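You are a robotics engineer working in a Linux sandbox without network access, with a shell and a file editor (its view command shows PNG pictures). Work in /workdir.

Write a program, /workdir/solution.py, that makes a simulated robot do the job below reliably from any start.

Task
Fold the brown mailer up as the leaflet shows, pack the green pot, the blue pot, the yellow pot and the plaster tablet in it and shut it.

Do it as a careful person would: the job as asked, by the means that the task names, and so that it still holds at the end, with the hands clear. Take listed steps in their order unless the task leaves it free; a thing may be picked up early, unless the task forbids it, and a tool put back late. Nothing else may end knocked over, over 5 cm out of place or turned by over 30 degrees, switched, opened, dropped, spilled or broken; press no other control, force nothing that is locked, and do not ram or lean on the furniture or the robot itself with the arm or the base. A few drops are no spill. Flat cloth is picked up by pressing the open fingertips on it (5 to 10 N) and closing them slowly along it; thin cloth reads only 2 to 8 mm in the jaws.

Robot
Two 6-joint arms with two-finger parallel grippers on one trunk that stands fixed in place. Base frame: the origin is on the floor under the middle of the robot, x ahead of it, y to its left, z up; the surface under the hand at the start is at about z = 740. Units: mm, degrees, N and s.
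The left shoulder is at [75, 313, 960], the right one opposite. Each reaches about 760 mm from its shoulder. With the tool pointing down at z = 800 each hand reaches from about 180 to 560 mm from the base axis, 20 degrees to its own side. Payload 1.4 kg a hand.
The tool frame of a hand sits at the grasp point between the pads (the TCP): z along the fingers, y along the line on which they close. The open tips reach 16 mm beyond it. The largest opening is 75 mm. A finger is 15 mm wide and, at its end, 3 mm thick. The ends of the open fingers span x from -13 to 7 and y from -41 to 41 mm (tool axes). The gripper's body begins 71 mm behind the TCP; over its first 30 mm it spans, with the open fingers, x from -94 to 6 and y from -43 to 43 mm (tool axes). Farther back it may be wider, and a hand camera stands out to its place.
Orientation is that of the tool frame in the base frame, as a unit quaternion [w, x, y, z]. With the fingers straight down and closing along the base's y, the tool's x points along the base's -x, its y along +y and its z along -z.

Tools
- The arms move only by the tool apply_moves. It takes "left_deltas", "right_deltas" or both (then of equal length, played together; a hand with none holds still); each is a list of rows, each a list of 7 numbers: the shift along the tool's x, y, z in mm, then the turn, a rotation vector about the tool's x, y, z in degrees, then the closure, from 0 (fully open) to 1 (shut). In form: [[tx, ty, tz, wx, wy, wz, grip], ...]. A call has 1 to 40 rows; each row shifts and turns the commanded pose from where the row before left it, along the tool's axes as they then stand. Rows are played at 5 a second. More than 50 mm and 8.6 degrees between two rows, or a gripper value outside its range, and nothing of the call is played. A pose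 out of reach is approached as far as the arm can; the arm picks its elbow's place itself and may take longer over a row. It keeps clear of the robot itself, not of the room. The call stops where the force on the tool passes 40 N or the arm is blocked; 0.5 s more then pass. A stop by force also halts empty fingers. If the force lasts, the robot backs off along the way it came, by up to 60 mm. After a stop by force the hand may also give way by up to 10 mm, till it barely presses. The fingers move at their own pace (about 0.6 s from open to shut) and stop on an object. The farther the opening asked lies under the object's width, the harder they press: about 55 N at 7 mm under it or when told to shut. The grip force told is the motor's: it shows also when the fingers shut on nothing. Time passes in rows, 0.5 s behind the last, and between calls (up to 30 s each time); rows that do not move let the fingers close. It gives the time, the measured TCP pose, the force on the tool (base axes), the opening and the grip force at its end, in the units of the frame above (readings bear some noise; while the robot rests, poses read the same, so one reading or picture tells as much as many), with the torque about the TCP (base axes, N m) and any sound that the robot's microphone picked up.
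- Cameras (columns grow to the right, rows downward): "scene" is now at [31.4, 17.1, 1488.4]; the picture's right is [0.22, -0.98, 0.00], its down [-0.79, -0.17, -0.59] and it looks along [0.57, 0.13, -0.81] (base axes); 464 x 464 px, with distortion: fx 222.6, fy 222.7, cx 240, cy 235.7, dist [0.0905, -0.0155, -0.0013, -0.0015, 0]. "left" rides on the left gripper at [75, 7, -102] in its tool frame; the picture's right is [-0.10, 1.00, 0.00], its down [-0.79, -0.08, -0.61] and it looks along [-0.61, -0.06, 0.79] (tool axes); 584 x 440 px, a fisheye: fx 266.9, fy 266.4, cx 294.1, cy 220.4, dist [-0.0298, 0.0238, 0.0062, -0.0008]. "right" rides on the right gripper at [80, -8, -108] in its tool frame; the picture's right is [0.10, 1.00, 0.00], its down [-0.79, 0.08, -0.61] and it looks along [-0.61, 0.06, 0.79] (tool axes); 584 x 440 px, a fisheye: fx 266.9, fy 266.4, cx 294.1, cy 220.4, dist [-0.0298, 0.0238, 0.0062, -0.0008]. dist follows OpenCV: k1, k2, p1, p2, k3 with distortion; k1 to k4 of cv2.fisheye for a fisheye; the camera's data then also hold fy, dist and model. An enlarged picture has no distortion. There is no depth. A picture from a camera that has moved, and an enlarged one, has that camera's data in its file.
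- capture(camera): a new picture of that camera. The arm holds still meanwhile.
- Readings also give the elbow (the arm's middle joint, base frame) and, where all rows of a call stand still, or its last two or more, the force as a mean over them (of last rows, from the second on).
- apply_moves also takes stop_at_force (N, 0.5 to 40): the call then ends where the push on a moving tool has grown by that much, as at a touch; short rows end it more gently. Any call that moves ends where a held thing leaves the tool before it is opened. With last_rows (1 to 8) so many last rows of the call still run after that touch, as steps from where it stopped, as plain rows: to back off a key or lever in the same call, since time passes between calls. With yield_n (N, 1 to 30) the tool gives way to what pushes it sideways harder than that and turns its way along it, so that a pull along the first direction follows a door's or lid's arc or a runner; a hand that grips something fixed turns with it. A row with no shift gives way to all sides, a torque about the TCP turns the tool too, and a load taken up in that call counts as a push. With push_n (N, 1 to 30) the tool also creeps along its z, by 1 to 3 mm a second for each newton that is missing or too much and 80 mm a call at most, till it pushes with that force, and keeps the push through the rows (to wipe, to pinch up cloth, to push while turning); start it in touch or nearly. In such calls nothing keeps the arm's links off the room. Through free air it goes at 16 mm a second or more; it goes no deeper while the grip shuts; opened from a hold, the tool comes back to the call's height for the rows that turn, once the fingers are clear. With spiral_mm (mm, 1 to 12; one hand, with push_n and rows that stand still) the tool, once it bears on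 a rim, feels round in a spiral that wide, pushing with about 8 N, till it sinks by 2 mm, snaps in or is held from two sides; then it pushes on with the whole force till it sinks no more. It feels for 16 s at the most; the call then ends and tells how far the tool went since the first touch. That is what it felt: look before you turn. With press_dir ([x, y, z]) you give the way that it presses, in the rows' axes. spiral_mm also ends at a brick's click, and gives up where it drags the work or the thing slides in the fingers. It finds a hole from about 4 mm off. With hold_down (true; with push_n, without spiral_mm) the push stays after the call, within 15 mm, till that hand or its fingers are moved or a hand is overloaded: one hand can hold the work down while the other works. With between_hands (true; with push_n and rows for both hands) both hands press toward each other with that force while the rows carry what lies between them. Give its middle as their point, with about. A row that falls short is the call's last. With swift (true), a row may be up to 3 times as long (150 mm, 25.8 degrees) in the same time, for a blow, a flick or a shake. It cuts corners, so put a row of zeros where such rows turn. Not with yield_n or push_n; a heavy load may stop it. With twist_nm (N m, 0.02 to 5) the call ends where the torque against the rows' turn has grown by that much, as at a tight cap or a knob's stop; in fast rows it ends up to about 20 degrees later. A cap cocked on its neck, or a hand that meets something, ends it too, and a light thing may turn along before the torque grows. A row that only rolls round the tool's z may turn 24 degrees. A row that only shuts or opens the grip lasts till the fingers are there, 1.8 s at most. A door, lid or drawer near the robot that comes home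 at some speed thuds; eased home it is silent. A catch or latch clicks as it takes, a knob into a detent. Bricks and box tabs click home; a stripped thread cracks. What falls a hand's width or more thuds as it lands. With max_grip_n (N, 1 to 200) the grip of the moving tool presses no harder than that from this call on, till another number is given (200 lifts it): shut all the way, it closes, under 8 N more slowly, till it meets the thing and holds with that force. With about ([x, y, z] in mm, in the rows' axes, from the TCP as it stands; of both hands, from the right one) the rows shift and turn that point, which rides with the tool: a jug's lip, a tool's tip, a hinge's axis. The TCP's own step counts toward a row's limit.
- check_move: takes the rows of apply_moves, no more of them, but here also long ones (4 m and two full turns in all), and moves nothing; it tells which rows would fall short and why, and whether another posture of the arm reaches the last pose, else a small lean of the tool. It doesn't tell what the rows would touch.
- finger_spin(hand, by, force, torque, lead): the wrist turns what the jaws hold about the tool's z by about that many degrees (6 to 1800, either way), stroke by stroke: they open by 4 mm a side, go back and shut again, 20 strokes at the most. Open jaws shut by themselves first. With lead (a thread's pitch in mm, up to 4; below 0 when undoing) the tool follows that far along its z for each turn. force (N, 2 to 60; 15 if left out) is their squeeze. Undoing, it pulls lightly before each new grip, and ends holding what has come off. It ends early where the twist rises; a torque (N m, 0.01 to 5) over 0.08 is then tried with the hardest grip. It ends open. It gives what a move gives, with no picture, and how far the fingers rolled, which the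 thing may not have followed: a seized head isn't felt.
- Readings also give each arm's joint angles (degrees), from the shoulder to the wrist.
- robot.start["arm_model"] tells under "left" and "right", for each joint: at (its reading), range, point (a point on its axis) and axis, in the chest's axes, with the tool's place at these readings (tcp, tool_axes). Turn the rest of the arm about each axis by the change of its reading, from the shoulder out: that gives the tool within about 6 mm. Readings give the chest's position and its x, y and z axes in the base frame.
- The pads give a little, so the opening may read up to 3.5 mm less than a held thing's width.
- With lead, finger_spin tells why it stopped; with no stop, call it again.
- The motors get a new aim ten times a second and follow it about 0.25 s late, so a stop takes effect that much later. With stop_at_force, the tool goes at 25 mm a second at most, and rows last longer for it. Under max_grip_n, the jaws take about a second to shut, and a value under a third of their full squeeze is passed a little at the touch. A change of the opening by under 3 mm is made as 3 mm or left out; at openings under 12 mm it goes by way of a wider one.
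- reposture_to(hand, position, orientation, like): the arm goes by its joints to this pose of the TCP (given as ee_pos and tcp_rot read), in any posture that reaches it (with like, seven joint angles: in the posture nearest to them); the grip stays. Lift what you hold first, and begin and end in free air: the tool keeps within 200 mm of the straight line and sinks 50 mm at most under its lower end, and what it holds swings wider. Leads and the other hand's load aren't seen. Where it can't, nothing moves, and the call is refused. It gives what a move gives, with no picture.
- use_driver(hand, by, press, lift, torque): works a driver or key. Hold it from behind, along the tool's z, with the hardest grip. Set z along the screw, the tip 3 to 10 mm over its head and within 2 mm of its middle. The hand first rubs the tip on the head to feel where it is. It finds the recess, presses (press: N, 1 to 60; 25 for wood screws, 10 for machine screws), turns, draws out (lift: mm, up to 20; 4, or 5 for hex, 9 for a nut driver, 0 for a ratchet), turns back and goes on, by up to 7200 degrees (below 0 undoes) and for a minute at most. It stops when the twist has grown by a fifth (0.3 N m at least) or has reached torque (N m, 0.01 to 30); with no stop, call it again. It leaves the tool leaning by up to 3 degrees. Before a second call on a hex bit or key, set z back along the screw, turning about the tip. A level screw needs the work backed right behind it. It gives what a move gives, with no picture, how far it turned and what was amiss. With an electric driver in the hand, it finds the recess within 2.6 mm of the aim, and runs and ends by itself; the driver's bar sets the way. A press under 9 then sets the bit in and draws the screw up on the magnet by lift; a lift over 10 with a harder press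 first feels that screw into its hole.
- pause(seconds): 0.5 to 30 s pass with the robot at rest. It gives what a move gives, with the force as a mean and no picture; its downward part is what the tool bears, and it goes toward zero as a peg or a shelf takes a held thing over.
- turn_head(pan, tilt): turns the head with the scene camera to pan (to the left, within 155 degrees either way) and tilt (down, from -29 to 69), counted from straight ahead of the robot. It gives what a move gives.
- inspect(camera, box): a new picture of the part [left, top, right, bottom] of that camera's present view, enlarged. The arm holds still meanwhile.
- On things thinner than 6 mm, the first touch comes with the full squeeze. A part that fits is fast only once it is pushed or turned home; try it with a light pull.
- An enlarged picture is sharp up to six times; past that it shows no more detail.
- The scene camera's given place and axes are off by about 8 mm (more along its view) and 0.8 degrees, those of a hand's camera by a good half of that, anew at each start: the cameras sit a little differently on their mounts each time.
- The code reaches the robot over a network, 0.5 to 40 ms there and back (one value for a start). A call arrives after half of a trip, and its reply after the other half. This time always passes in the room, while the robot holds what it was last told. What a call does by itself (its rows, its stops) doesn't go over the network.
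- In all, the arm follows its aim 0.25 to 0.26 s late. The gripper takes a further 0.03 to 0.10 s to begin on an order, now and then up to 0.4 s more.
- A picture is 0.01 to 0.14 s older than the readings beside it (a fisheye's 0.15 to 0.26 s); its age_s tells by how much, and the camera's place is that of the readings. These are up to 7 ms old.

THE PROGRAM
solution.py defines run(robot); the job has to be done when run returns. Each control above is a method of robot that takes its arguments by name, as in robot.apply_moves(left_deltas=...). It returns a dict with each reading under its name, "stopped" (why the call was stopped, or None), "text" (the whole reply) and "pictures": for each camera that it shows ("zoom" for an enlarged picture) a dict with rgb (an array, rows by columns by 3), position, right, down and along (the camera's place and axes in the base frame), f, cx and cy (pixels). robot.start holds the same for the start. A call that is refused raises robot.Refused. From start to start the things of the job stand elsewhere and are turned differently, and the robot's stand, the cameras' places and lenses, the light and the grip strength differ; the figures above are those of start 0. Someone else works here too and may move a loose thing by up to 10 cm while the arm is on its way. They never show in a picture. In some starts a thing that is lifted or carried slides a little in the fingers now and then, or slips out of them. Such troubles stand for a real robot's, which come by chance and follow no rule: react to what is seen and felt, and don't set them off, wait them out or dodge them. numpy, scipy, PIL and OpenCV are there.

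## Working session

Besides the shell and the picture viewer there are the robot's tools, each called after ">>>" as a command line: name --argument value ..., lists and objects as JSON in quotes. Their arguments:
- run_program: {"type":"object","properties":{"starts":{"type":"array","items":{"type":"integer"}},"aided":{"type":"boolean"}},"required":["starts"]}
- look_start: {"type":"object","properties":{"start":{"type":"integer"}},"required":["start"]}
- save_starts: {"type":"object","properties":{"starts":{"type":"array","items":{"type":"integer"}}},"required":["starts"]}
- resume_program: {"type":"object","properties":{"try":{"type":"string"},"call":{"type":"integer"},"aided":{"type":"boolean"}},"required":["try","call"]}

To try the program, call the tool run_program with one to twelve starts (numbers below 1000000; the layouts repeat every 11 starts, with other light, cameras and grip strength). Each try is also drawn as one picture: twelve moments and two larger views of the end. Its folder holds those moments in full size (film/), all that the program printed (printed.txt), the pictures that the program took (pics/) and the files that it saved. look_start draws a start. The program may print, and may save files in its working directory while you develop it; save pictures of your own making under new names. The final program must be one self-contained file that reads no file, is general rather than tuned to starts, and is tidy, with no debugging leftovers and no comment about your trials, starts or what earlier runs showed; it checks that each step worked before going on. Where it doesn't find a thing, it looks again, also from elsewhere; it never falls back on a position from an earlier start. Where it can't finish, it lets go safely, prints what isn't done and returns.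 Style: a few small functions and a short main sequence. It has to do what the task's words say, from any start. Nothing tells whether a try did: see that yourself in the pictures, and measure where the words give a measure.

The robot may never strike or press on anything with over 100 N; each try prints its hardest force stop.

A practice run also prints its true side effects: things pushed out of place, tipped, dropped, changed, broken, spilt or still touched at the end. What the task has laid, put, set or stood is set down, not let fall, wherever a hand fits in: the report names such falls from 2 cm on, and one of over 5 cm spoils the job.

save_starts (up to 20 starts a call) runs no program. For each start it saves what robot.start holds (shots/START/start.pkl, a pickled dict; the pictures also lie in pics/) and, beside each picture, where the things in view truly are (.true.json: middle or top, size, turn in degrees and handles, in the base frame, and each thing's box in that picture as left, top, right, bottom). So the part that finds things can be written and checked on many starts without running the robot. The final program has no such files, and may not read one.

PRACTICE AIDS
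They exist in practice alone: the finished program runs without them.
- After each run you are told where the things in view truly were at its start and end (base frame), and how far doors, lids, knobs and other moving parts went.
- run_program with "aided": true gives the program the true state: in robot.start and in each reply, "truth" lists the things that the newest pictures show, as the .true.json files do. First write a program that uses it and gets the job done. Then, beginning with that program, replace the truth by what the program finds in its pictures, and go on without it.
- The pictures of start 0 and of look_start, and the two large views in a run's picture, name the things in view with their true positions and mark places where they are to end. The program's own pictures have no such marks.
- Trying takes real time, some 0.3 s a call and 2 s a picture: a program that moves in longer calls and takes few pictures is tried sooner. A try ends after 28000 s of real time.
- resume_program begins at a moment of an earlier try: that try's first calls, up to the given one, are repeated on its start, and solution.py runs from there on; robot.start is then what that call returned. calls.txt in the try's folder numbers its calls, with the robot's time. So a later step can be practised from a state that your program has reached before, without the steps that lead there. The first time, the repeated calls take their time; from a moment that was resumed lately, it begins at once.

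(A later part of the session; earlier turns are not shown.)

```bash
cd /workdir && cat src/h_fold.py
```

```text
from g_lay import *

# ---------------------------------------------------------------- folding the tray

def slope(angle):
    """The way along a panel that rises towards the front at an angle."""
    return turn(-angle, 0, 0) @ -Y


def wall_point(u, pitch, angle, r):
    """A place r up the front wall, which stands at an angle to the table while the base is pitched up about its back edge."""
    return vec(u, 49, 1.5) + 98.2 * slope(pitch) + r * slope(angle)


def wall_tool(angle, lean):
    return turn(90 - angle, 0, 0) @ turn(0, lean, 0) @ tool(-Z, X)


def side_tool(lean, aside):
    return turn(0, lean, 0) @ turn(aside, 0, 0) @ tool(-Z, -Y)


def end_tool(lean, spin):
    return turn(0, 0, spin) @ turn(0, lean, 0) @ tool(-Z, -X)


class Holder:
    """A hand that pinches the front wall."""

    def __init__(self, hand, lean, angle=85):
        self.hand, self.lean, self.frame = hand, lean, hand.rig.mailer.pose
        self.u, v, z = hand.tip()
        self.r = z - 1.5
        self.shift = (v - wall_point(0, 0, angle, self.r)[1]) * Y

    def at(self, pitch, angle, press=10, frame=None):
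        p = wall_point(self.u, pitch, angle, self.r) + self.shift
        return self.hand.at(p, wall_tool(angle, self.lean), 0, -press * Z, frame=frame or self.frame)

    def go(self, *stops, step=15):
        self.hand.go(*(self.at(*stop) for stop in stops), step=step)
        require(self.hand.width() > 1, 'the front wall slipped out')


def release(rig, angle=65):
    """The holder lets the front wall down to an angle and leaves it."""
    holder, rig.holder = rig.holder, None
    if holder:
        holder.hand.go(holder.at(0, angle, 0))
        holder.hand.let_go(30, 75, vec(90, 0, 40))
        rig.mailer.angles['front'] = min(rig.mailer.angles['front'], angle)
        holder.hand.home()


def hold_front(rig, hand, lean, u=55):
    """Has the hand hold the creased front wall upright."""
    def at(angle, r, width, press=0, shift=NONE):
        return hand.at(wall_point(u, 0, angle, r) + shift, wall_tool(max(angle, 62), lean), width, -press * Z)

    if rig.holder and rig.holder.hand is hand:
        return
    release(rig)
    angle = np.clip(rig.look(doubt={'front': (10, 90)})['front'], 30, 88)
    hand.travel(at(angle, 70, 36, shift=vec(20, 0, 55)))
    angle = np.clip(rig.look(hand)['front'], 30, 88)
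    steep = max(angle, 68)
    hand.go(at(angle, 62, 36, shift=vec(8, 0, 25)), at(angle, 52, 36, shift=8 * Z), at(angle, 36, 36), *(at(steep, 22, w) for w in (26, 15, 7, 0, 0)), step=13)
    require(1 < hand.width() < 5, 'the front wall is not in the hand')
    hand.go(*(at(a, 22, 0, 8) for a in np.linspace(steep, 85, 4)), step=10)
    rig.look(expect={'front': 85})
    rig.holder = Holder(hand, lean)


def get_under(rig, u, push):
    """A fingertip of the left hand pushes on the front edge, lifts it by friction and rolls under it. Tells whether it did."""
    hand = rig.hands[L]

    def finger(p, angle=76, lean=-8, spin=15, force=NONE):
        return hand.at(p, turn(0, 0, -spin) @ wall_tool(angle, lean), 64, force, finger=-Y - Z)

    hand.travel(finger((u, -116, 45)))
    rig.look(hand)
    hand.go(*(finger((u, -111, z), force=f * -Z) for z, f in ((10, 0), (6, 0), (2, 0), (-1, 3))))
    z = hand.tip()[2]
    hand.go(finger((u, -100, z), force=(0, 0, -3)), finger((u, -100, z), force=(0, push, -3)), step=8)
    touch = vec(0, hand.tip()[1] + 100, z)
    stops = (0,), (1,), (2,), (3,), (4, 76, 0), (5, 76, 15), (5, 76, 30), (6, 66, 30, 5), (8, 56, 30, 0), (11, 52, 30, 0)
    if touch[1] < 14:
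        hand.go(*(finger(wall_point(u, a, a, 51) - 1.5 * slope(a + 90) + touch, *how, force=(.5 + a / 60) * slope(a + 90) - push * slope(a))
                  for a, *how in stops), step=4, slow=2)
    if hand.tip()[1] < -78:
        return True
    hand.go(shifted(hand.aim, 25 * Z)._replace(force=NONE))
    return False


def lift_front(rig):
    """The right hand holds the back wall down while the left one gets under the front edge and pinches it."""
    left, right, u = rig.hands[L], rig.hands[R], 42

    def press(z, force=0, spin=-55, u=42):
        return right.at((u, 88, z), turn(tilt, 0, 0) @ turn(0, 0, 10) @ turn(0, 25 + tilt * .7, 0) @ tool(-Z, heading(spin)), 0, (0, 0, -force))

    for tilt in range(0, 41, 4):
        if right.reaches(press(3), 50):
            break
    right.travel(press(70))
    right.go(press(12), press(7), press(3), press(3, 22), step=25)
    pinched = any(get_under(rig, u, push) for push in vec(7, 7, 6.3, 6.6) - rig.tries * .5)
    if pinched:
        right.go(press(3, 16, -25), step=25)
        left.go(*(left.at(wall_point(u, a, a, r) - 1.5 * slope(a + 90), wall_tool(50, 30), w, (.5 + a / 60) * slope(a + 90) - push * slope(a), -Y - Z)
                  for a, r, w, push in ((15, 51, 64, 6), (20, 50, 58, 6), (28, 46, 50, 5), (36, 36, 42, 3), (44, 26, 34, 1), (50, 20, 30, 0))), step=8)
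        left.go(*(left.at(wall_point(u, 50, 50, 20), wall_tool(50, 30), w, 1.5 * slope(140)) for w in (19, 7, 0, 0)))
        pinched = 1 < left.width() < 5
    right.go(press(5, 0, -25), press(60, 0, -25, 60), press(120, 0, -25, 220), step=30)
    right.home()
    require(pinched, 'the front edge did not come up')
    rig.holder = Holder(left, 30)
    rig.holder.u, rig.holder.r, rig.holder.shift = u, 20, NONE


def crease_back(rig, pitch):
    """The holder lifts the blank, lowers it on to its far end and turns the base over on to the back wall; then sets it down."""
    holder, work = rig.holder, work_places(rig)[1]
    start, bent = holder.frame, rig.mailer.angles['front'] * .5

    def at(frame, pitch, angle, rise=0, press=0, back=0):
        return holder.at(pitch, angle, press, frame @ Pose((0, -back, rise)))

    def turned(t):
        return on_table(*work.p[:2], SQUARE + (ASKEW - SQUARE) * t)

    askew = turned(1)
    way = [at(between(start, askew @ Pose((0, -25, 0)), t), pitch + (85 - pitch) * t, 55 + (30 + bent) * t, 8 + 120 * t) for t in np.linspace(0, 1, 8)]
    way += [at(askew, 85 + 15 * t, 85 + 15 * t + bent, 128 * (1 - t), 0, 25 * (1 - t)) for t in np.linspace(.2, 1, 5)]
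    holder.hand.go(*way, step=20)
    holder.hand.go(*(at(askew, a, min(a + bent, 156), 0, 6) for a in range(100, 141, 10)), at(askew, 147, 156, press=7))
    rig.wait(5)
    way = [at(askew, a, a, rise) for a, rise in ((135, 5), (120, 15), (105, 20), (90, 20), (75, 20))]
    way += [at(turned(1 - t), 70 - 50 * t, 75 + 15 * t, 12) for t in np.linspace(0, 1, 8)]
    holder.hand.go(*way, at(work, 8, 90, 5), step=20)
    holder.frame = work
    holder.go((0, 85, 8), step=8)
    rig.mailer = Mailer(work, rig.mailer.angles)
    rig.look(expect={'front': 85, 'back': 75}, doubt={'back': (0, 100)})
    rig.holder = Holder(holder.hand, holder.lean)


def raise_walls(rig):
    """Leaflet 2: the front and back walls."""
    angles = rig.look()
    if angles['front'] < 20:
        rig.holder = None
        lay_square(rig)
        lift_front(rig)
        crease_back(rig, 50)
    if rig.mailer.angles['back'] < 66:
        hold_front(rig, rig.hands[L], 30, 40)
        crease_back(rig, 0)
    require(rig.mailer.angles['back'] > 62, 'the back wall does not stay up')


def fold_ear(rig, hand, wall):
    name, side = f'{hand.h} {wall} ear', -1 if wall == 'front' else 1
    flip, Q = vec(1, -side, 1), end_tool(33, 10 * (side < 0))

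    def at(angle, r=32, gap=3, push=0, shift=NONE):
        hinge = vec(99.7, side * (49 + 18.5 / np.tan(np.radians(rig.mailer.angles[wall]))), 20)
        return hand.at(hinge + flip * (r * heading(angle) - gap * heading(angle + 90)) + shift, Q, 0, flip * push * heading(angle + 90))

    hand.travel(at(-45, 40, shift=vec(45, 0, 60)))
    rig.look(hand)
    hand.go(at(-45, 40, shift=vec(45, 0, 35)), at(-45, 40, shift=vec(45, 0, 10)), at(-45, 40), step=20)
    hand.go(at(-20, 36), *(at(a, min(32, 38 - a / 14), push=1.5) for a in (0, 15, 30, 45, 60, 75, 90, 110, 130, 150)), at(165, 26, 0, 2), step=10)
    rig.wait(3)
    hand.go(*(at(a, 30, 8) for a in (115, 90, 60)), at(50, 30, 10, shift=vec(35, 0, 25)), at(50, 30, 10, shift=vec(70, 0, 50)), step=20)
    require(rig.look(hand, {name: 95}, {name: (0, 130)})[name] > 75, f'the {name} does not stay in')


def fold_ears(rig, h):
    """Leaflet 3, on one side."""
    for wall in ('front', 'back'):
        if rig.mailer.angles[f'{h} {wall} ear'] < 75:
            hold_front(rig, rig.hands[OTHER[h]], 30 if h == R else 15, 40 if h == R else 55)
            fold_ear(rig, rig.hands[h], wall)


def side_aim(hand, u, z, lean, width, press=0, v=-12, aside=25):
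    """Jaws across the side wall; the place is that of the upper, inner finger."""
    return hand.at((u, v, z), side_tool(lean, aside), width, -press * Z, finger=Z - X)


def crease_side(rig):
    """The holder pitches the base so that the right hand gets under the side flap and can crease it."""
    hand, name = rig.hands[R], 'right outer'
    if rig.mailer.angles[name] > 25:
        return

    def way(*stops):
        return [side_aim(hand, u, z, 45, 0, v=-20, aside=15) for u, z in stops]

    hold_front(rig, rig.hands[L], 30, 40)
    hand.travel(*way((265, 60)))
    rig.look(hand)
    rig.holder.go((10, 88, 0), (20, 88, 0), (30, 88, 0))
    hand.go(*way((228, 12), (196, 10), (190, 28)), step=10)
    rig.holder.go((15, 82, 0), (5, 75, 0), (0, 75, 10))
    hand.go(*way((178, 48), (160, 68), (135, 82), (110, 86), (95, 84)), step=10)
    rig.wait(2)
    hand.go(*way((125, 82), (160, 66), (195, 45), (245, 55)))
    require(rig.look(hand, {name: 42, 'front': 75}, {name: (0, 70)})[name] > 25, 'the right side wall does not stay up')


def ears_aim(hand, z, width, press=0, aside=.3):
    return hand.at((76, 2, z), end_tool(40, 4), width, (0, aside * press, -press))


def bear_on_ears(rig):
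    """The left hand's fingers press on the left ears, which stands the front and back walls up; the holder leaves."""
    hand = rig.hands[L]
    at = partial(ears_aim, hand)
    hold_front(rig, rig.hands[R], 15)
    rig.holder.go((0, 80))
    hand.travel(at(100, 44))
    rig.look(hand, {'front': 80})
    hand.go(at(85, 44), at(70, 44), at(58, 44), at(54, 44), at(50, 44), at(46, 44, 4))
    rig.move({hand: [at(43, 36, 6), at(40, 28, 8), at(37, 20, 12), at(36, 14, 12)],
              rig.holder.hand: [rig.holder.at(0, a, 5) for a in (85, 89, 91, 91)]}, 6)
    hand.go(at(36, 14, 12, 0))
    release(rig, 90)
    hand.go(at(36, 14, 6, 0), at(36, 19, 6, 0), at(36, 19, 6, 0))


def roll_side(rig, hand, bear=lambda press: None):
    """Leaflet 4 and 5 on one side: up with the wall, over the ears and down. A wall that is curled already is stood up from outside.

    bear sets the other hand's press: a hard one keeps the tray from sliding, but leans the lid into the wall's way."""
    holder = rig.hands[OTHER[hand.h]]
    held = holder.pose().p
    if rig.mailer.angles[hand.h + ' top'] < 30:
        up = (185, 42, 45, 0), (172, 57, 45, 15), (163, 66, 45, 35), (154, 72, 45, 58), (134, 80, 45, 58), (114, 82, 45, 58)
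        over = (96, 78, 45, 62), (82, 73, 45, 66), (70, 66, 45, 66)
        down = (66, 50, 32, 62), (69, 36, 20, 54), (75, 23, 10, 44), (81, 14, 5, 34, 2), (86, 13, 5, 24, 2)
    else:
        up = (160, 75, 45, 62), (105, 78, 45, 62)
        over = (56, 76, 45, 62), (58, 58, 38, 55)
        down = (69, 40, 28, 38), (78, 24, 14, 27), (85, 14, 5, 21, 2)
    for stops, press in ((up, 6), (over, 11), (down, 6)):
        bear(press)
        hand.go(*(side_aim(hand, *stop) for stop in stops), step=9)
        require(np.linalg.norm(hand.lag()) < 22 and np.linalg.norm(holder.pose().p - held) < 25, f'the {hand.h} wall does not roll')
    hand.go(*[side_aim(hand, 98, 13, 3, 0)] * 8, step=8, max_grip_n=25)


def pinch_wall(rig, hand):
    """Takes a rolled side wall from above."""
    hand.travel(side_aim(hand, 81, 100, 5, 36))
    rig.look(hand)
    hand.go(*(side_aim(hand, u, z, 5, w) for u, z, w in ((81, 70, 36), (81, 16, 36), (86, 14, 24), (93, 13, 12), *[(99, 13, 0)] * 4)), step=10, max_grip_n=25)
    require(5 < hand.width() < 12, f'the {hand.h} wall is not in the hand')


def seat_tab(rig, hand, clicks):
    """Rocks the pinched wall, which draws the inner wall down till its tab clicks. The hand keeps its pinch."""
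    h = hand.h
    for lean, press in ((-6, 10), (-15, 10), (3, 0), (-6, 10), (-15, 10), (-20, 10), (3, 0), (-10, 14), (-20, 14)):
        if rig.clicks == clicks:
            hand.go(*[side_aim(hand, 99, 13, lean, 0, press)] * 2, step=8)
    hand.go(*[side_aim(hand, 99, 13, 0, 0)] * 2)
    require(rig.clicks > clicks or stands(rig, h), f'the {h} tab did not click')
    rig.mailer.angles.update({f'{h} outer': 90, f'{h} top': 82, f'{h} inner': 98, f'{h} front ear': 90, f'{h} back ear': 90, 'front': 88, 'back': 87})


def stands(rig, h):
    """Whether the side wall was seen to stay upright by itself, which it does only with its tab in the slot."""
    return rig.mailer.angles[h + ' outer'] > 82


def roll_right(rig):
    left, right, clicks = rig.hands[L], rig.hands[R], rig.clicks
    if stands(rig, R):
        pinch_wall(rig, right)
        return seat_tab(rig, right, clicks)
    crease_side(rig)
    bear_on_ears(rig)
    right.travel(side_aim(right, 235, 55, 45, 0))
    rig.look(right, {'front': 88, 'back': 87})
    roll_side(rig, right, lambda press: left.go(ears_aim(left, 36, 19, press, 0)))
    seat_tab(rig, right, clicks)
    left.let_go(35, 0, 80 * Z)


def get_under_left(rig):
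    """The right hand tips the tray by its finished wall so that the left one gets under the other flap."""
    left, right = rig.hands[L], rig.hands[R]
    if right.width() > 15:
        pinch_wall(rig, right)
    left.travel(side_aim(left, 260, 60, 45, 0))
    rig.look(left)
    grip, foot = shifted(right.aim, -right.lag() * (1, 1, 0)), rig.mailer.pose((104, 0, 0))

    def tipped(angle, press=0):
        return grip._replace(pose=grip.pose.moved(np.r_[NONE, angle * rig.mailer.pose.Q[:, 1]], foot), force=-press * Z)

    right.go(tipped(5), tipped(11))
    left.go(*(side_aim(left, u, z, 45, 0) for u, z in ((228, 14), (194, 12), (190, 30))), step=10)
    right.go(tipped(4), tipped(0, 10))
    rig.look()


def roll_left(rig):
    left, right, clicks = rig.hands[L], rig.hands[R], rig.clicks
    if stands(rig, L):
        pinch_wall(rig, left)
    else:
        get_under_left(rig)
        roll_side(rig, left)
        right.let_go(26, 0, 85 * Z)
        right.home()
    seat_tab(rig, left, clicks)
    left.let_go(26, 0, 85 * Z)
```

```bash
cd /workdir && cat hook.py main_dev.py lg.py build.py; python3 lg.py 083 47 wing shut | cut -c1-220 | head -120
```

```text
"""Development wrapper: logs truth beside estimates, saves states and the data of each look."""
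import sys,pickle,glob,os,io,re; sys.path.insert(0,'/workdir/src')
import j_main as J, f_move as F, g_lay as G
from j_main import *
np.set_printoptions(precision=1,suppress=True,linewidth=220)
TN={n:'brown mailer '+{'front':'front wall','back':'back wall','flap':'tuck flap'}.get(n,n.replace('outer','outer wall').replace('inner','inner wall').replace('top','wall top').replace('wing','lid wing')) for n in HINGES}
short=lambda n:n.replace('left ','L').replace('right ','R').replace('front ear','fe').replace('back ear','be').replace('outer','out').replace('inner','in').replace('front','F').replace('back','B')
class Spy:
    def __init__(s,robot,n=0): s.r=robot; s.n=n; s.start=robot.start; s.Refused=robot.Refused; s.truth={}; s.t=robot.start['clock']
    def __getattr__(s,name):
        def f(**k):
            r=getattr(s.r,name)(**k); s.n+=name!='check_move'; s.t=r.get('clock',s.t)
            if name in('capture','inspect'): s.truth.update({t['name']:t for t in r.get('truth',[])})
            for k in r:
                if 'leant' in k or 'out of reach' in k or k=='heard': log('  !',k,str(r[k])[:110])
            return r
        return f
LOG=[]; SPY=None; SAVE=True
def log(*a):
    s=io.StringIO(); print(f'{SPY.n}@{SPY.t:.0f}',*a,file=s); LOG.append(s.getvalue())
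    with open('log.txt','a') as f: f.write(s.getvalue())
def truth_of(T):
    t=T.get('brown mailer'); return (on_table(*t['centre'][:2],t['yaw']) if t else None),{n:T[TN[n]]['now'] for n in HINGES if TN[n] in T and 'now' in T[TN[n]]}
look0,settle0=Rig.look,F.settle; VIEWS=[]
def settle1(views,m,doubt):
    r=settle0(views,m,doubt); VIEWS.append(([(v.lens,v.pose,v.spheres) for v in views],m,doubt,r)); return r
F.settle=settle1
def look1(rig,hand=None,expect=None,doubt=None):
    SPY.truth={}; VIEWS.clear()
    try: return look0(rig,hand,expect,doubt)
    finally:
        if VIEWS:
            m,q=max((v[3] for v in VIEWS),key=lambda r:r[1]); tp,ta=truth_of(SPY.truth)
            if SAVE: pickle.dump((VIEWS[0],tp,ta,getattr(rig,'gauge',None)),open(f'look{SPY.n:04d}.pkl','wb'))
            e=(getattr(rig,'gauge',Pose())@m.pose).minus(tp)[[0,1,5]] if tp else ''
            log('look',sys._getframe(1).f_code.co_name,hand.h[0] if hand else '-',f'q{q:.2f}'+'*'*(len(VIEWS)>1),np.round([*m.pose.p[:2],yaw_of(m.pose)]).astype(int),'err',e,' '.join(f'{short(n)}{a:.0f}'+(f'/{ta[n]:.0f}' if n in ta and abs(ta[n]-a)>3 else '' if n in ta else '?') for n,a in m.angles.items() if abs(a)>4 or abs(ta.get(n,0))>4))
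Rig.look=look1
SEEN={}
def changes(rig):
    ta=truth_of({t['name']:t for t in rig.reply.get('truth',[])})[1]; out=[]
    for n,a in ta.items():
        if abs(a-SEEN.get(n,0))>1.9: out.append(f'{short(n)}{a:.0f}'); SEEN[n]=a
    return ' '.join(out)
move0=Rig.move
def move1(rig,ways,*a,**o):
    f=sys._getframe(1)
    while f.f_code.co_name in('go','travel','move1','let_go','home','insist','move','fuzzed','<lambda>'): f=f.f_back
    try: move0(rig,ways,*a,**o)
    finally:
        for hand in ways:
            M=rig.mailer.pose; want=hand.mirror*M.inv()(hand.aim.pose(hand.aim.tip)); T={t['name']:t for t in rig.reply.get('truth',[])}
            log('  .',f.f_code.co_name,f.f_lineno,hand.h[0],np.round(want).astype(int),'off',np.round(hand.tip()-want).astype(int),f'w{hand.width():.1f}','F',round(np.linalg.norm(rig.reply[hand.h+'_ft_force'])),changes(rig),*(['idle',np.round(rig.hands[OTHER[hand.h]].tip()).astype(int)] if f.f_code.co_name in('roll_side',) else []))
Rig.move=move1
cal0=G.calibrate
def cal1(arms,blank,S):
    r=cal0(arms,blank,S); rig=arms[L].rig; tp=truth_of(SPY.truth)[0]
    if tp: rig.gauge=tp@r[0].inv()
    log('cal',len(S),round(r[2].cost),r[0].minus(tp)[[0,1,5]] if tp else '',r[1].p,*[(a.error,(a.told_mount.inv()@a.mount).p) for a in arms.values()]); return r
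G.calibrate=cal1
def checkpoint(rig,name):
    rig.wait(.5); r,rig.robot=rig.robot,None; rep=rig.reply; rig.reply={k:v for k,v in rep.items() if k!='pictures'}
    if SAVE: pickle.dump((rig,SPY.n,name),open(f'state_{name}.pkl','wb'))
    rig.robot=r; log('== done',name,time.strftime('%X'))
def begin(robot,resume=None):
    global SPY
    if robot.start['clock']>0 and resume:
        for f in sorted(glob.glob('/workdir/runs/*/state_*.pkl'))[::-1]:
            rig,n,name=pickle.load(open(f,'rb'))
            if abs(rig.reply['clock']-robot.start['clock'])<.25 and np.allclose(rig.reply['left_ee_pos'],robot.start['left_ee_pos'],atol=1.5):
                SPY=rig.robot=Spy(robot,n); log('resumed',f); return rig,name
        raise SystemExit('no state')
    SPY=Spy(robot); return Rig(SPY),None

import i_shut as I
shut0=I.lid_is_shut
def shut1(rig):
    r=shut0(rig); log('SHUT?',r); return r
I.lid_is_shut=shut1
import sys; sys.path.insert(0,'/workdir')
import hook,traceback,random
from hook import *
FUZZ=0
KEYS='survey clear walls earsR side earsL rollR rollL green blue yellow tablet wing shut'.split()
MOVES=dict(walls=23,earsR=8,side=6,earsL=14,rollR=17,rollL=13,straight=11,green=10,blue=10,yellow=10,tablet=10,wing=10,shut=32)
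def shots(rig):
    try: rig.from_head(grid(rig.mailer.pose.p,220,220).reshape(-1,3))
    except Exception: pass
LEFT=[0]; move2=Rig.move
def fuzzed(rig,ways,*a,**o):
    move2(rig,ways,*a,**o); LEFT[0]-=1
    if LEFT[0]==0:
        for h in ways: h.slacken()
        raise Trouble('INJECTED')
Rig.move=fuzzed
def run(robot):
    rig,done=begin(robot,True); fails=[]
    J.print=lambda *a:log('PRINT',str(a)[:200])
    rnd=random.Random(os.getcwd()+str(robot.start['left_ee_pos'])+str(robot.start['pictures']['scene']['position']) if not done else 0)
    for name,(what,step,hinges) in list(zip(KEYS,STEPS))[KEYS.index(done)+1 if done else 0:]:
        LEFT[0]=0
        if FUZZ and name in MOVES and (name=='shut' or rnd.random()<FUZZ): LEFT[0]=rnd.randint(12 if name=='shut' else 2,MOVES[name])
        def f(rig):
            if fails.count(name)>=3: raise SystemExit
            try: step(rig)
            except Trouble as e: LEFT[0]=0; fails.append(name); log('TROUBLE',name,str(e)[:90]); shots(rig); raise
        try:
            if not attempt(rig,what,f,hinges): break
        except SystemExit: break
        except Exception: log(traceback.format_exc()); print(traceback.format_exc()[-400:]); break
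        LEFT[0]=0; checkpoint(rig,name)
    else: print('all done')
    print('last',name,'fails',*fails)
"""python3 lg.py RUN [start|all] [from-step] [to-step] [regex]"""
import sys,glob,re
run=sys.argv[1]; a=sys.argv[2:]+[None]*4
for d in sorted(glob.glob(f'/workdir/runs/{run}_start*'),key=lambda d:int(d.split('start')[1])):
    if a[0] not in(None,'all') and d.split('start')[1] not in a[0].split(','): continue
    L=open(d+'/log.txt').read().split('\n'); print('#',d.split('/')[-1])
    if not a[1]:
        print(' '.join(l.split()[3]+':'+l.split()[0] for l in L if '== done' in l))
        for l in L:
            if 'TROUBLE' in l or 'leant' in l or 'Error' in l or 'letting go' in l or 'out of reach' in l: print(l[:150])
        continue
    on=a[1]=='-'
    for l in L:
        if on and (not a[3] or re.search(a[3],l)): print(re.sub(r' +',' ',l).replace('[ ','[')[:150])
        if f'== done {a[1]} ' in l: on=True
        if a[2] and f'== done {a[2]} ' in l: break
"""Concatenates src/ into final.py (and solution.py with an argument)."""
import glob,re,sys,shutil
DOC='''"""Folds the brown mailer, packs the three pots and the tablet in it and shuts it.

The mailer is modelled as hinged panels, which are fitted to the edges in the cameras' pictures before and after each step.
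The arms are soft, so each move is worked out for their joints, with allowance for friction and for the push that is wanted.
"""
'''
out=DOC
for i,f in enumerate(sorted(glob.glob('/workdir/src/[a-j]_*.py'))):
    s=open(f).read()
    s=re.sub(r'^from [a-j]_\w+ import \*\n+','',s)
    out+=s.rstrip('\n')+'\n\n\n'
out=out.rstrip('\n')+'\n'
open('/workdir/final.py','w').write(out)
compile(out,'final.py','exec')
if sys.argv[1:]: shutil.copy('/workdir/final.py','/workdir/solution.py')
print(out.count('\n'),'lines')
# 083_start47
458@790 look hold_lid - q0.98 [386 31 -91] err [0.7 -0.1 -0.7] F87? B91? Lfe88? Lbe89? Lout89? Ltop76/82 Lin108? Rfe83/89 Rbe97/89 Rout90 Rtop67/81 Ri
459@796 . hold_lid 78 r [80 47 224] off [-3 1 -3] w41.8 F 2 
461@796 look hold_lid r q0.79 [389 32 -91] err [3.5 0.9 -0.7] F89? B91? Lfe88? Lbe89? Lout90? Ltop65/82 Lin109? Rfe83/89 Rbe96/89 Rout89 Rtop68/81 Rin
462@800 . hold_lid 80 r [45 47 164] off [-3 0 -2] w2.1 F 7 
463@801 . hold_lid 82 r [45 50 164] off [-2 -1 -3] w2.0 F 7 
464@801 look hold_lid - q0.98 [387 31 -91] err [0.7 -0.1 -0.5] F88? B91 Lfe88? Lbe89? Lout89? Ltop65? Lin109? Rfe83/89 Rbe97/89 Rout90 Rtop67/81 Rin11
465@808 . pinch_wing 93 l [195 72 140] off [-1 3 0] w45.1 F 4 
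467@808 look pinch_wing l q0.53 [382 33 -91] err [-4.7 2.2 -0.6] F90? B91 Lfe88? Lbe89? Lout90? Ltop64/82 Lin109? Rfe84? Rbe97/89 Rout91 Rtop67/81 Rin
468@810 . pinch_wing 95 l [121 67 98] off [-2 -1 -4] w45.1 F 5 
469@814 . pinch_wing 96 l [76 26 98] off [0 7 0] w45.2 F 7 Lwing134
470@814 . pinch_wing 98 l [74 27 98] off [0 9 -1] w36.2 F 8 Lwing137
472@817 . pinch_wing 99 r [47 57 164] off [1 -1 -3] w2.1 F 13 Lwing165
473@818 . pinch_wing 99 l [74 39 98] off [0 6 -4] w8.1 F 8 
473@818 . pinch_wing 99 l [74 39 98] off [0 6 -4] w8.1 F 8 
474@821 . crease_flap 131 r [45 37 152] off [2 -2 1] w2.0 F 9 lid5 flap70
476@829 . crease_flap 133 r [85 -8 211] off [1 -1 -1] w22.0 F 3 B90 flap38
477@833 . fold_flap 140 r [60 45 220] off [1 0 -1] w41.0 F 8 
479@833 look fold_flap r q0.87 [388 29 -91] err [2. 0.5 -0.6] F89? B91 lid3 flap34/38 Lfe88 Lbe89 Lout90 Ltop63/82 Lin109/98 Lwing161 Rfe83? Rbe96? Ro
480@836 . fold_flap 144 r [35 23 175] off [0 4 -3] w41.0 F 9 
481@837 . fold_flap 145 r [35 10 168] off [-1 7 1] w43.9 F 3 lid7 flap44
482@838 . fold_flap 145 r [36 0 158] off [-3 9 4] w43.8 F 9 flap62
483@839 . fold_flap 145 r [37 -5 148] off [-4 13 8] w43.9 F 8 flap74
484@840 . fold_flap 145 r [38 -9 138] off [-5 16 13] w40.8 F 11 flap88
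485@841 . fold_flap 145 r [39 -12 131] off [-6 20 15] w40.7 F 12 flap101
487@841 look fold_flap r q0.93 [385 34 -92] err [1.9 3.6 -0.4] F86? B93 lid6 flap98 Lfe86/89 Lbe89 Lout94/90 Ltop62/82 Lin109/98 Lwing161/165 Rfe80? R
488@844 . leave_wing 104 l [215 10 150] off [-1 -1 1] w45.4 F 2 lid16 flap96 Lwing99
490@844 look shut l q0.71 [384 33 -92] err [-1.6 2.8 -0.2] F87? B94 lid13/16 flap97 Lfe83? Lbe92? Lout92? Ltop69? Lin120? Lwing96 Rfe80/89 Rbe92 Rout8
491@848 . lower_lid 178 r [41 -5 118] off [-3 -12 4] w34.1 F 6 lid34 flap102
492@848 . lower_lid 178 r [39 11 120] off [4 -16 -7] w34.0 F 6 lid44 flap85
493@849 . lower_lid 178 r [32 5 120] off [10 -15 -13] w34.0 F 5 lid48
494@850 . lower_lid 178 r [27 -7 112] off [15 -12 -16] w33.9 F 4 lid56 flap78
496@850 look lower_lid r q0.84 [412 30 -88] err [1.8 2.5 -0.8] F84/90 B93 lid54 flap77 Lfe87? Lbe91? Lout94? Ltop69? Lin121? Lwing97? Rfe81/89 Rbe92 R
497@853 . lower_lid 178 r [22 -17 99] off [13 -16 -20] w33.9 F 5 lid64 flap76
498@854 . lower_lid 178 r [22 -18 92] off [12 -17 -21] w33.9 F 6 lid69
499@854 . lower_lid 178 r [23 -19 83] off [12 -18 -23] w33.9 F 6 lid74
500@855 . lower_lid 178 r [23 -19 75] off [12 -18 -24] w36.9 F 5 lid78
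502@855 look lower_lid r q0.84 [432 36 -82] err [1.2 0.9 -0.6] F67/90 B92 lid77 flap74 Lfe83? Lbe88? Lout90? Ltop70? Lin121? Lwing97? Rfe82/89 Rbe92/8
503@858 . lower_lid 184 r [35 -18 69] off [3 -2 -6] w50.2 F 7 lid85 flap53
504@860 . press_home 163 r [35 -20 51] off [3 4 7] w70.1 F 16 F91 flap40
506@869 . press_home 165 r [35 -19 155] off [5 0 -3] w70.2 F 4 lid52 flap44
507@873 . lid_is_shut 211 l [382 -86 199] off [0 -1 1] w75.0 F 4 
508@875 . lid_is_shut 212 r [190 -40 130] off [2 -6 -2] w75.0 F 4 
510@875 look lid_is_shut r q0.65 [443 36 -79] err [2.3 -0.9 0.3] F63/91 B93 lid88/52 flap84/44 Lfe82? Lbe88? Lout88? Ltop70? Lin122? Lwing95? Rfe86/89
512@880 . lid_is_shut 215 r [398 -230 205] off [-4 -2 1] w75.0 F 3 
512@880 SHUT? False
512@880 TROUBLE shut the lid is not shut
513@880 PRINT ('shutting the lid: the lid is not shut',)
516@882 look measure_anew - q0.92 [442 36 -79] err [1.1 -1. 0.1] F64? B93? lid85? flap83/44 Lfe81/89 Lbe88 Lout88 Ltop69/82 Lin123/98 Lwing78/99 Rfe87
517@888 . measure_anew 47 l [265 -12 80] off [1 -1 -2] w0.0 F 3 
521@888 look measure_anew l q0.45* [437 42 -79] err [-3.9 4.3 -0.2] F63/91 B93 lid52 flap37/44 Lfe87 Lbe88 Lout92 Ltop63/82 Lin123/98 Lwing115/99 Rfe8
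522@920 . measure_anew 49 l [376 -78 207] off [2 -1 -1] w74.7 F 2 
523@922 . measure_anew 47 r [265 -12 80] off [1 0 -1] w0.0 F 3 
525@922 look measure_anew r q0.53 [439 38 -79] err [-1.1 0.3 0.2] F63/91 B93 lid51 flap39/44 Lfe83? Lbe90? Lout90? Ltop64? Lin121? Lwing86? Rfe84? Rbe
526@940 . measure_anew 49 r [401 -230 205] off [-3 -2 2] w75.0 F 5 
527@944 . lid_is_shut 212 r [190 -40 130] off [2 1 1] w75.0 F 6 
529@944 look lid_is_shut r q0.67 [442 40 -79] err [1.4 2.7 0.1] F62/91 B93 lid50 flap42 Lfe83? Lbe91? Lout89? Ltop63? Lin121? Lwing85/99 Rfe85? Rbe90?
531@949 . lid_is_shut 215 r [404 -232 202] off [0 0 -1] w75.0 F 4 
531@949 SHUT? False
532@955 . tuck_in 196 l [55 68 163] off [-2 2 0] w0.0 F 11 
536@955 look tuck_in l q0.66* [440 36 -79] err [-0.8 -1.8 0.1] F62/91 B93 lid50 flap46 Lfe83? Lbe91? Lout90 Ltop64/82 Lin123/98 Lwing85/99 Rfe85? Rbe9
537@960 . tuck_in 198 l [55 -6 93] off [0 2 -2] w0.0 F 1 lid59
538@966 . tuck_in 199 r [50 -100 95] off [-2 0 -2] w0.0 F 3 
540@966 look tuck_in r q0.78 [443 39 -80] err [2.4 1.7 -0.2] F73/91 B95/91 lid99/59 flap79/44 Lfe86? Lbe91? Lout92 Ltop63/82 Lin125/98 Lwing85/99 Rfe8
541@973 . tuck_in 201 r [50 -62 60] off [4 -9 -3] w0.0 F 7 flap48
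542@974 . tuck_in 202 r [50 -52 60] off [4 -9 -3] w0.0 F 10 lid61 flap50
543@975 . tuck_in 202 r [47 -37 62] off [8 -13 -6] w0.0 F 4 
544@976 . tuck_in 202 r [43 -32 65] off [8 -15 -8] w0.0 F 7 flap52
545@976 . tuck_in 203 l [55 -10 87] off [-1 6 1] w0.0 F 5 
546@977 . tuck_in 203 l [56 -18 80] off [-1 9 3] w0.0 F 4 lid66
547@978 . tuck_in 203 l [56 -24 73] off [-1 9 3] w0.0 F 6 lid73
548@979 . tuck_in 203 l [56 -25 70] off [-1 7 -1] w0.0 F 5 lid78
549@982 . tuck_in 204 r [160 -75 110] off [-1 0 -1] w0.0 F 3 
550@985 . press_home 163 l [55 -20 51] off [2 -1 5] w0.0 F 16 lid86 flap41
552@993 . press_home 165 l [55 -20 155] off [-1 -4 -1] w0.0 F 5 lid52 flap44
553@999 . lid_is_shut 211 l [384 -82 196] off [1 -2 1] w74.7 F 3 
554@1001 . lid_is_shut 212 r [190 -40 130] off [-1 0 -1] w75.0 F 2 
556@1001 look lid_is_shut r q0.66 [461 53 -59] err [1.2 -0.9 0.4] F64/91 B93 lid93/52 flap91/44 Lfe88? Lbe92? Lout83? Ltop63? Lin125? Lwing96 Rfe87? R
558@1006 . lid_is_shut 215 r [298 -377 208] off [-2 0 -1] w75.0 F 4 
558@1006 SHUT? False
558@1006 TROUBLE shut the lid is not shut
559@1006 PRINT ('shutting the lid: the lid is not shut',)
562@1007 look measure_anew - q0.79 [460 55 -59] err [0.2 1.1 0.4] F65? B93? lid86/52 flap85? Lfe90 Lbe92? Lout85/90 Ltop65/82 Lin122/98 Lwing89/98 Rfe
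563@1018 . measure_anew 47 l [265 -12 80] off [2 -3 -2] w0.0 F 4 
565@1018 look measure_anew l q0.57 [454 63 -59] err [-5.1 8.9 0.2] F65/91 B93 lid100/52 flap80/44 Lfe96/89 Lbe93? Lout91 Ltop60/82 Lin119/98 Lwing95/9
566@1036 . measure_anew 49 l [373 35 199] off [0 -1 -1] w75.0 F 1 
567@1040 . measure_anew 47 r [265 -12 80] off [-1 1 1] w0.0 F 4 
569@1040 look measure_anew r q0.58 [463 57 -59] err [3. 2.8 0.7] F64/91 B92 lid98/52 flap80/44 Lfe97? Lbe94? Lout84? Ltop64? Lin118? Lwing91? Rfe82? R
570@1056 . measure_anew 49 r [297 -386 206] off [0 -1 2] w75.0 F 5 
571@1061 . lid_is_shut 212 r [190 -40 130] off [3 0 2] w75.0 F 2 
573@1061 look lid_is_shut r q0.51 [458 58 -59] err [-1.1 3.8 0.6] F63/91 B92 lid93/52 flap83/44 Lfe98? Lbe94? Lout85? Ltop64? Lin117? Lwing90/98 Rfe82
575@1067 . lid_is_shut 215 r [302 -382 205] off [0 1 -1] w75.0 F 7 
575@1067 SHUT? False
576@1072 . tuck_in 196 l [55 68 163] off [0 0 0] w0.0 F 7 
578@1072 look tuck_in l q0.51 [460 53 -59] err [0.1 -1.7 -0.1] F64/91 B92 lid89/52 flap84/44 Lfe98/89 Lbe94? Lout86/90 Ltop65/82 Lin116/98 Lwing89/98 
579@1077 . tuck_in 198 l [55 -6 93] off [2 2 -2] w0.0 F 4 lid59 Rin98
580@1085 . tuck_in 199 r [50 -100 95] off [1 0 -2] w0.0 F 5 
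582@1085 look tuck_in r q0.88 [460 56 -59] err [0.2 1.8 -0.1] F72/91 B92 lid57 flap49/44 Lfe100/89 Lbe93? Lout85/90 Ltop69/82 Lin118/98 Lwing89/98 Rfe
583@1089 . tuck_in 201 r [50 -62 60] off [2 -7 -1] w0.0 F 6 lid61 flap49
584@1089 . tuck_in 202 r [50 -52 60] off [2 -9 -3] w0.0 F 14 flap51
585@1090 . tuck_in 202 r [48 -37 63] off [5 -11 -4] w0.0 F 16 
586@1091 . tuck_in 202 r [46 -34 64] off [6 -11 -4] w0.0 F 10 
587@1092 . tuck_in 203 l [55 -10 87] off [1 6 0] w0.0 F 7 lid63
588@1093 . tuck_in 203 l [55 -18 81] off [1 9 1] w0.0 F 4 lid68
589@1093 . tuck_in 203 l [54 -24 75] off [2 6 -1] w0.0 F 4 lid75
590@1094 . tuck_in 203 l [54 -23 74] off [2 4 -2] w0.0 F 5 lid77
591@1097 . tuck_in 204 r [160 -75 110] off [1 0 0] w0.0 F 10 
592@1100 . press_home 163 l [55 -20 51] off [2 -1 7] w0.0 F 20 lid86 flap38
594@1109 . press_home 165 l [55 -20 155] off [1 2 1] w0.0 F 4 lid53 flap44
595@1115 . lid_is_shut 211 l [383 31 198] off [2 -2 1] w74.5 F 3 
596@1117 . lid_is_shut 212 r [190 -40 130] off [1 0 -1] w74.7 F 9 
600@1117 look lid_is_shut r q0.75* [471 76 -39] err [1. 1.1 -0.3] F86/91 B93 lid90/53 flap90/44 Lfe100? Lbe93? Lout88? Ltop70? Lin119? Lwing94/98 Rfe8
602@1123 . lid_is_shut 215 r [156 -485 201] off [0 0 -2] w74.7 F 4 
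602@1123 SHUT? False
602@1123 TROUBLE shut the lid is not shut
603@1123 PRINT ('shutting the lid: the lid is not shut',)
606@1124 look measure_anew - q0.92 [470 76 -39] err [0.4 0.9 -0.7] F85? B93? lid51 flap38? Lfe99/89 Lbe93? Lout90 Ltop69/82 Lin119/98 Lwing105/98 Rfe8
606@1124 PRINT ('shutting the lid: a place is out of reach',)
```

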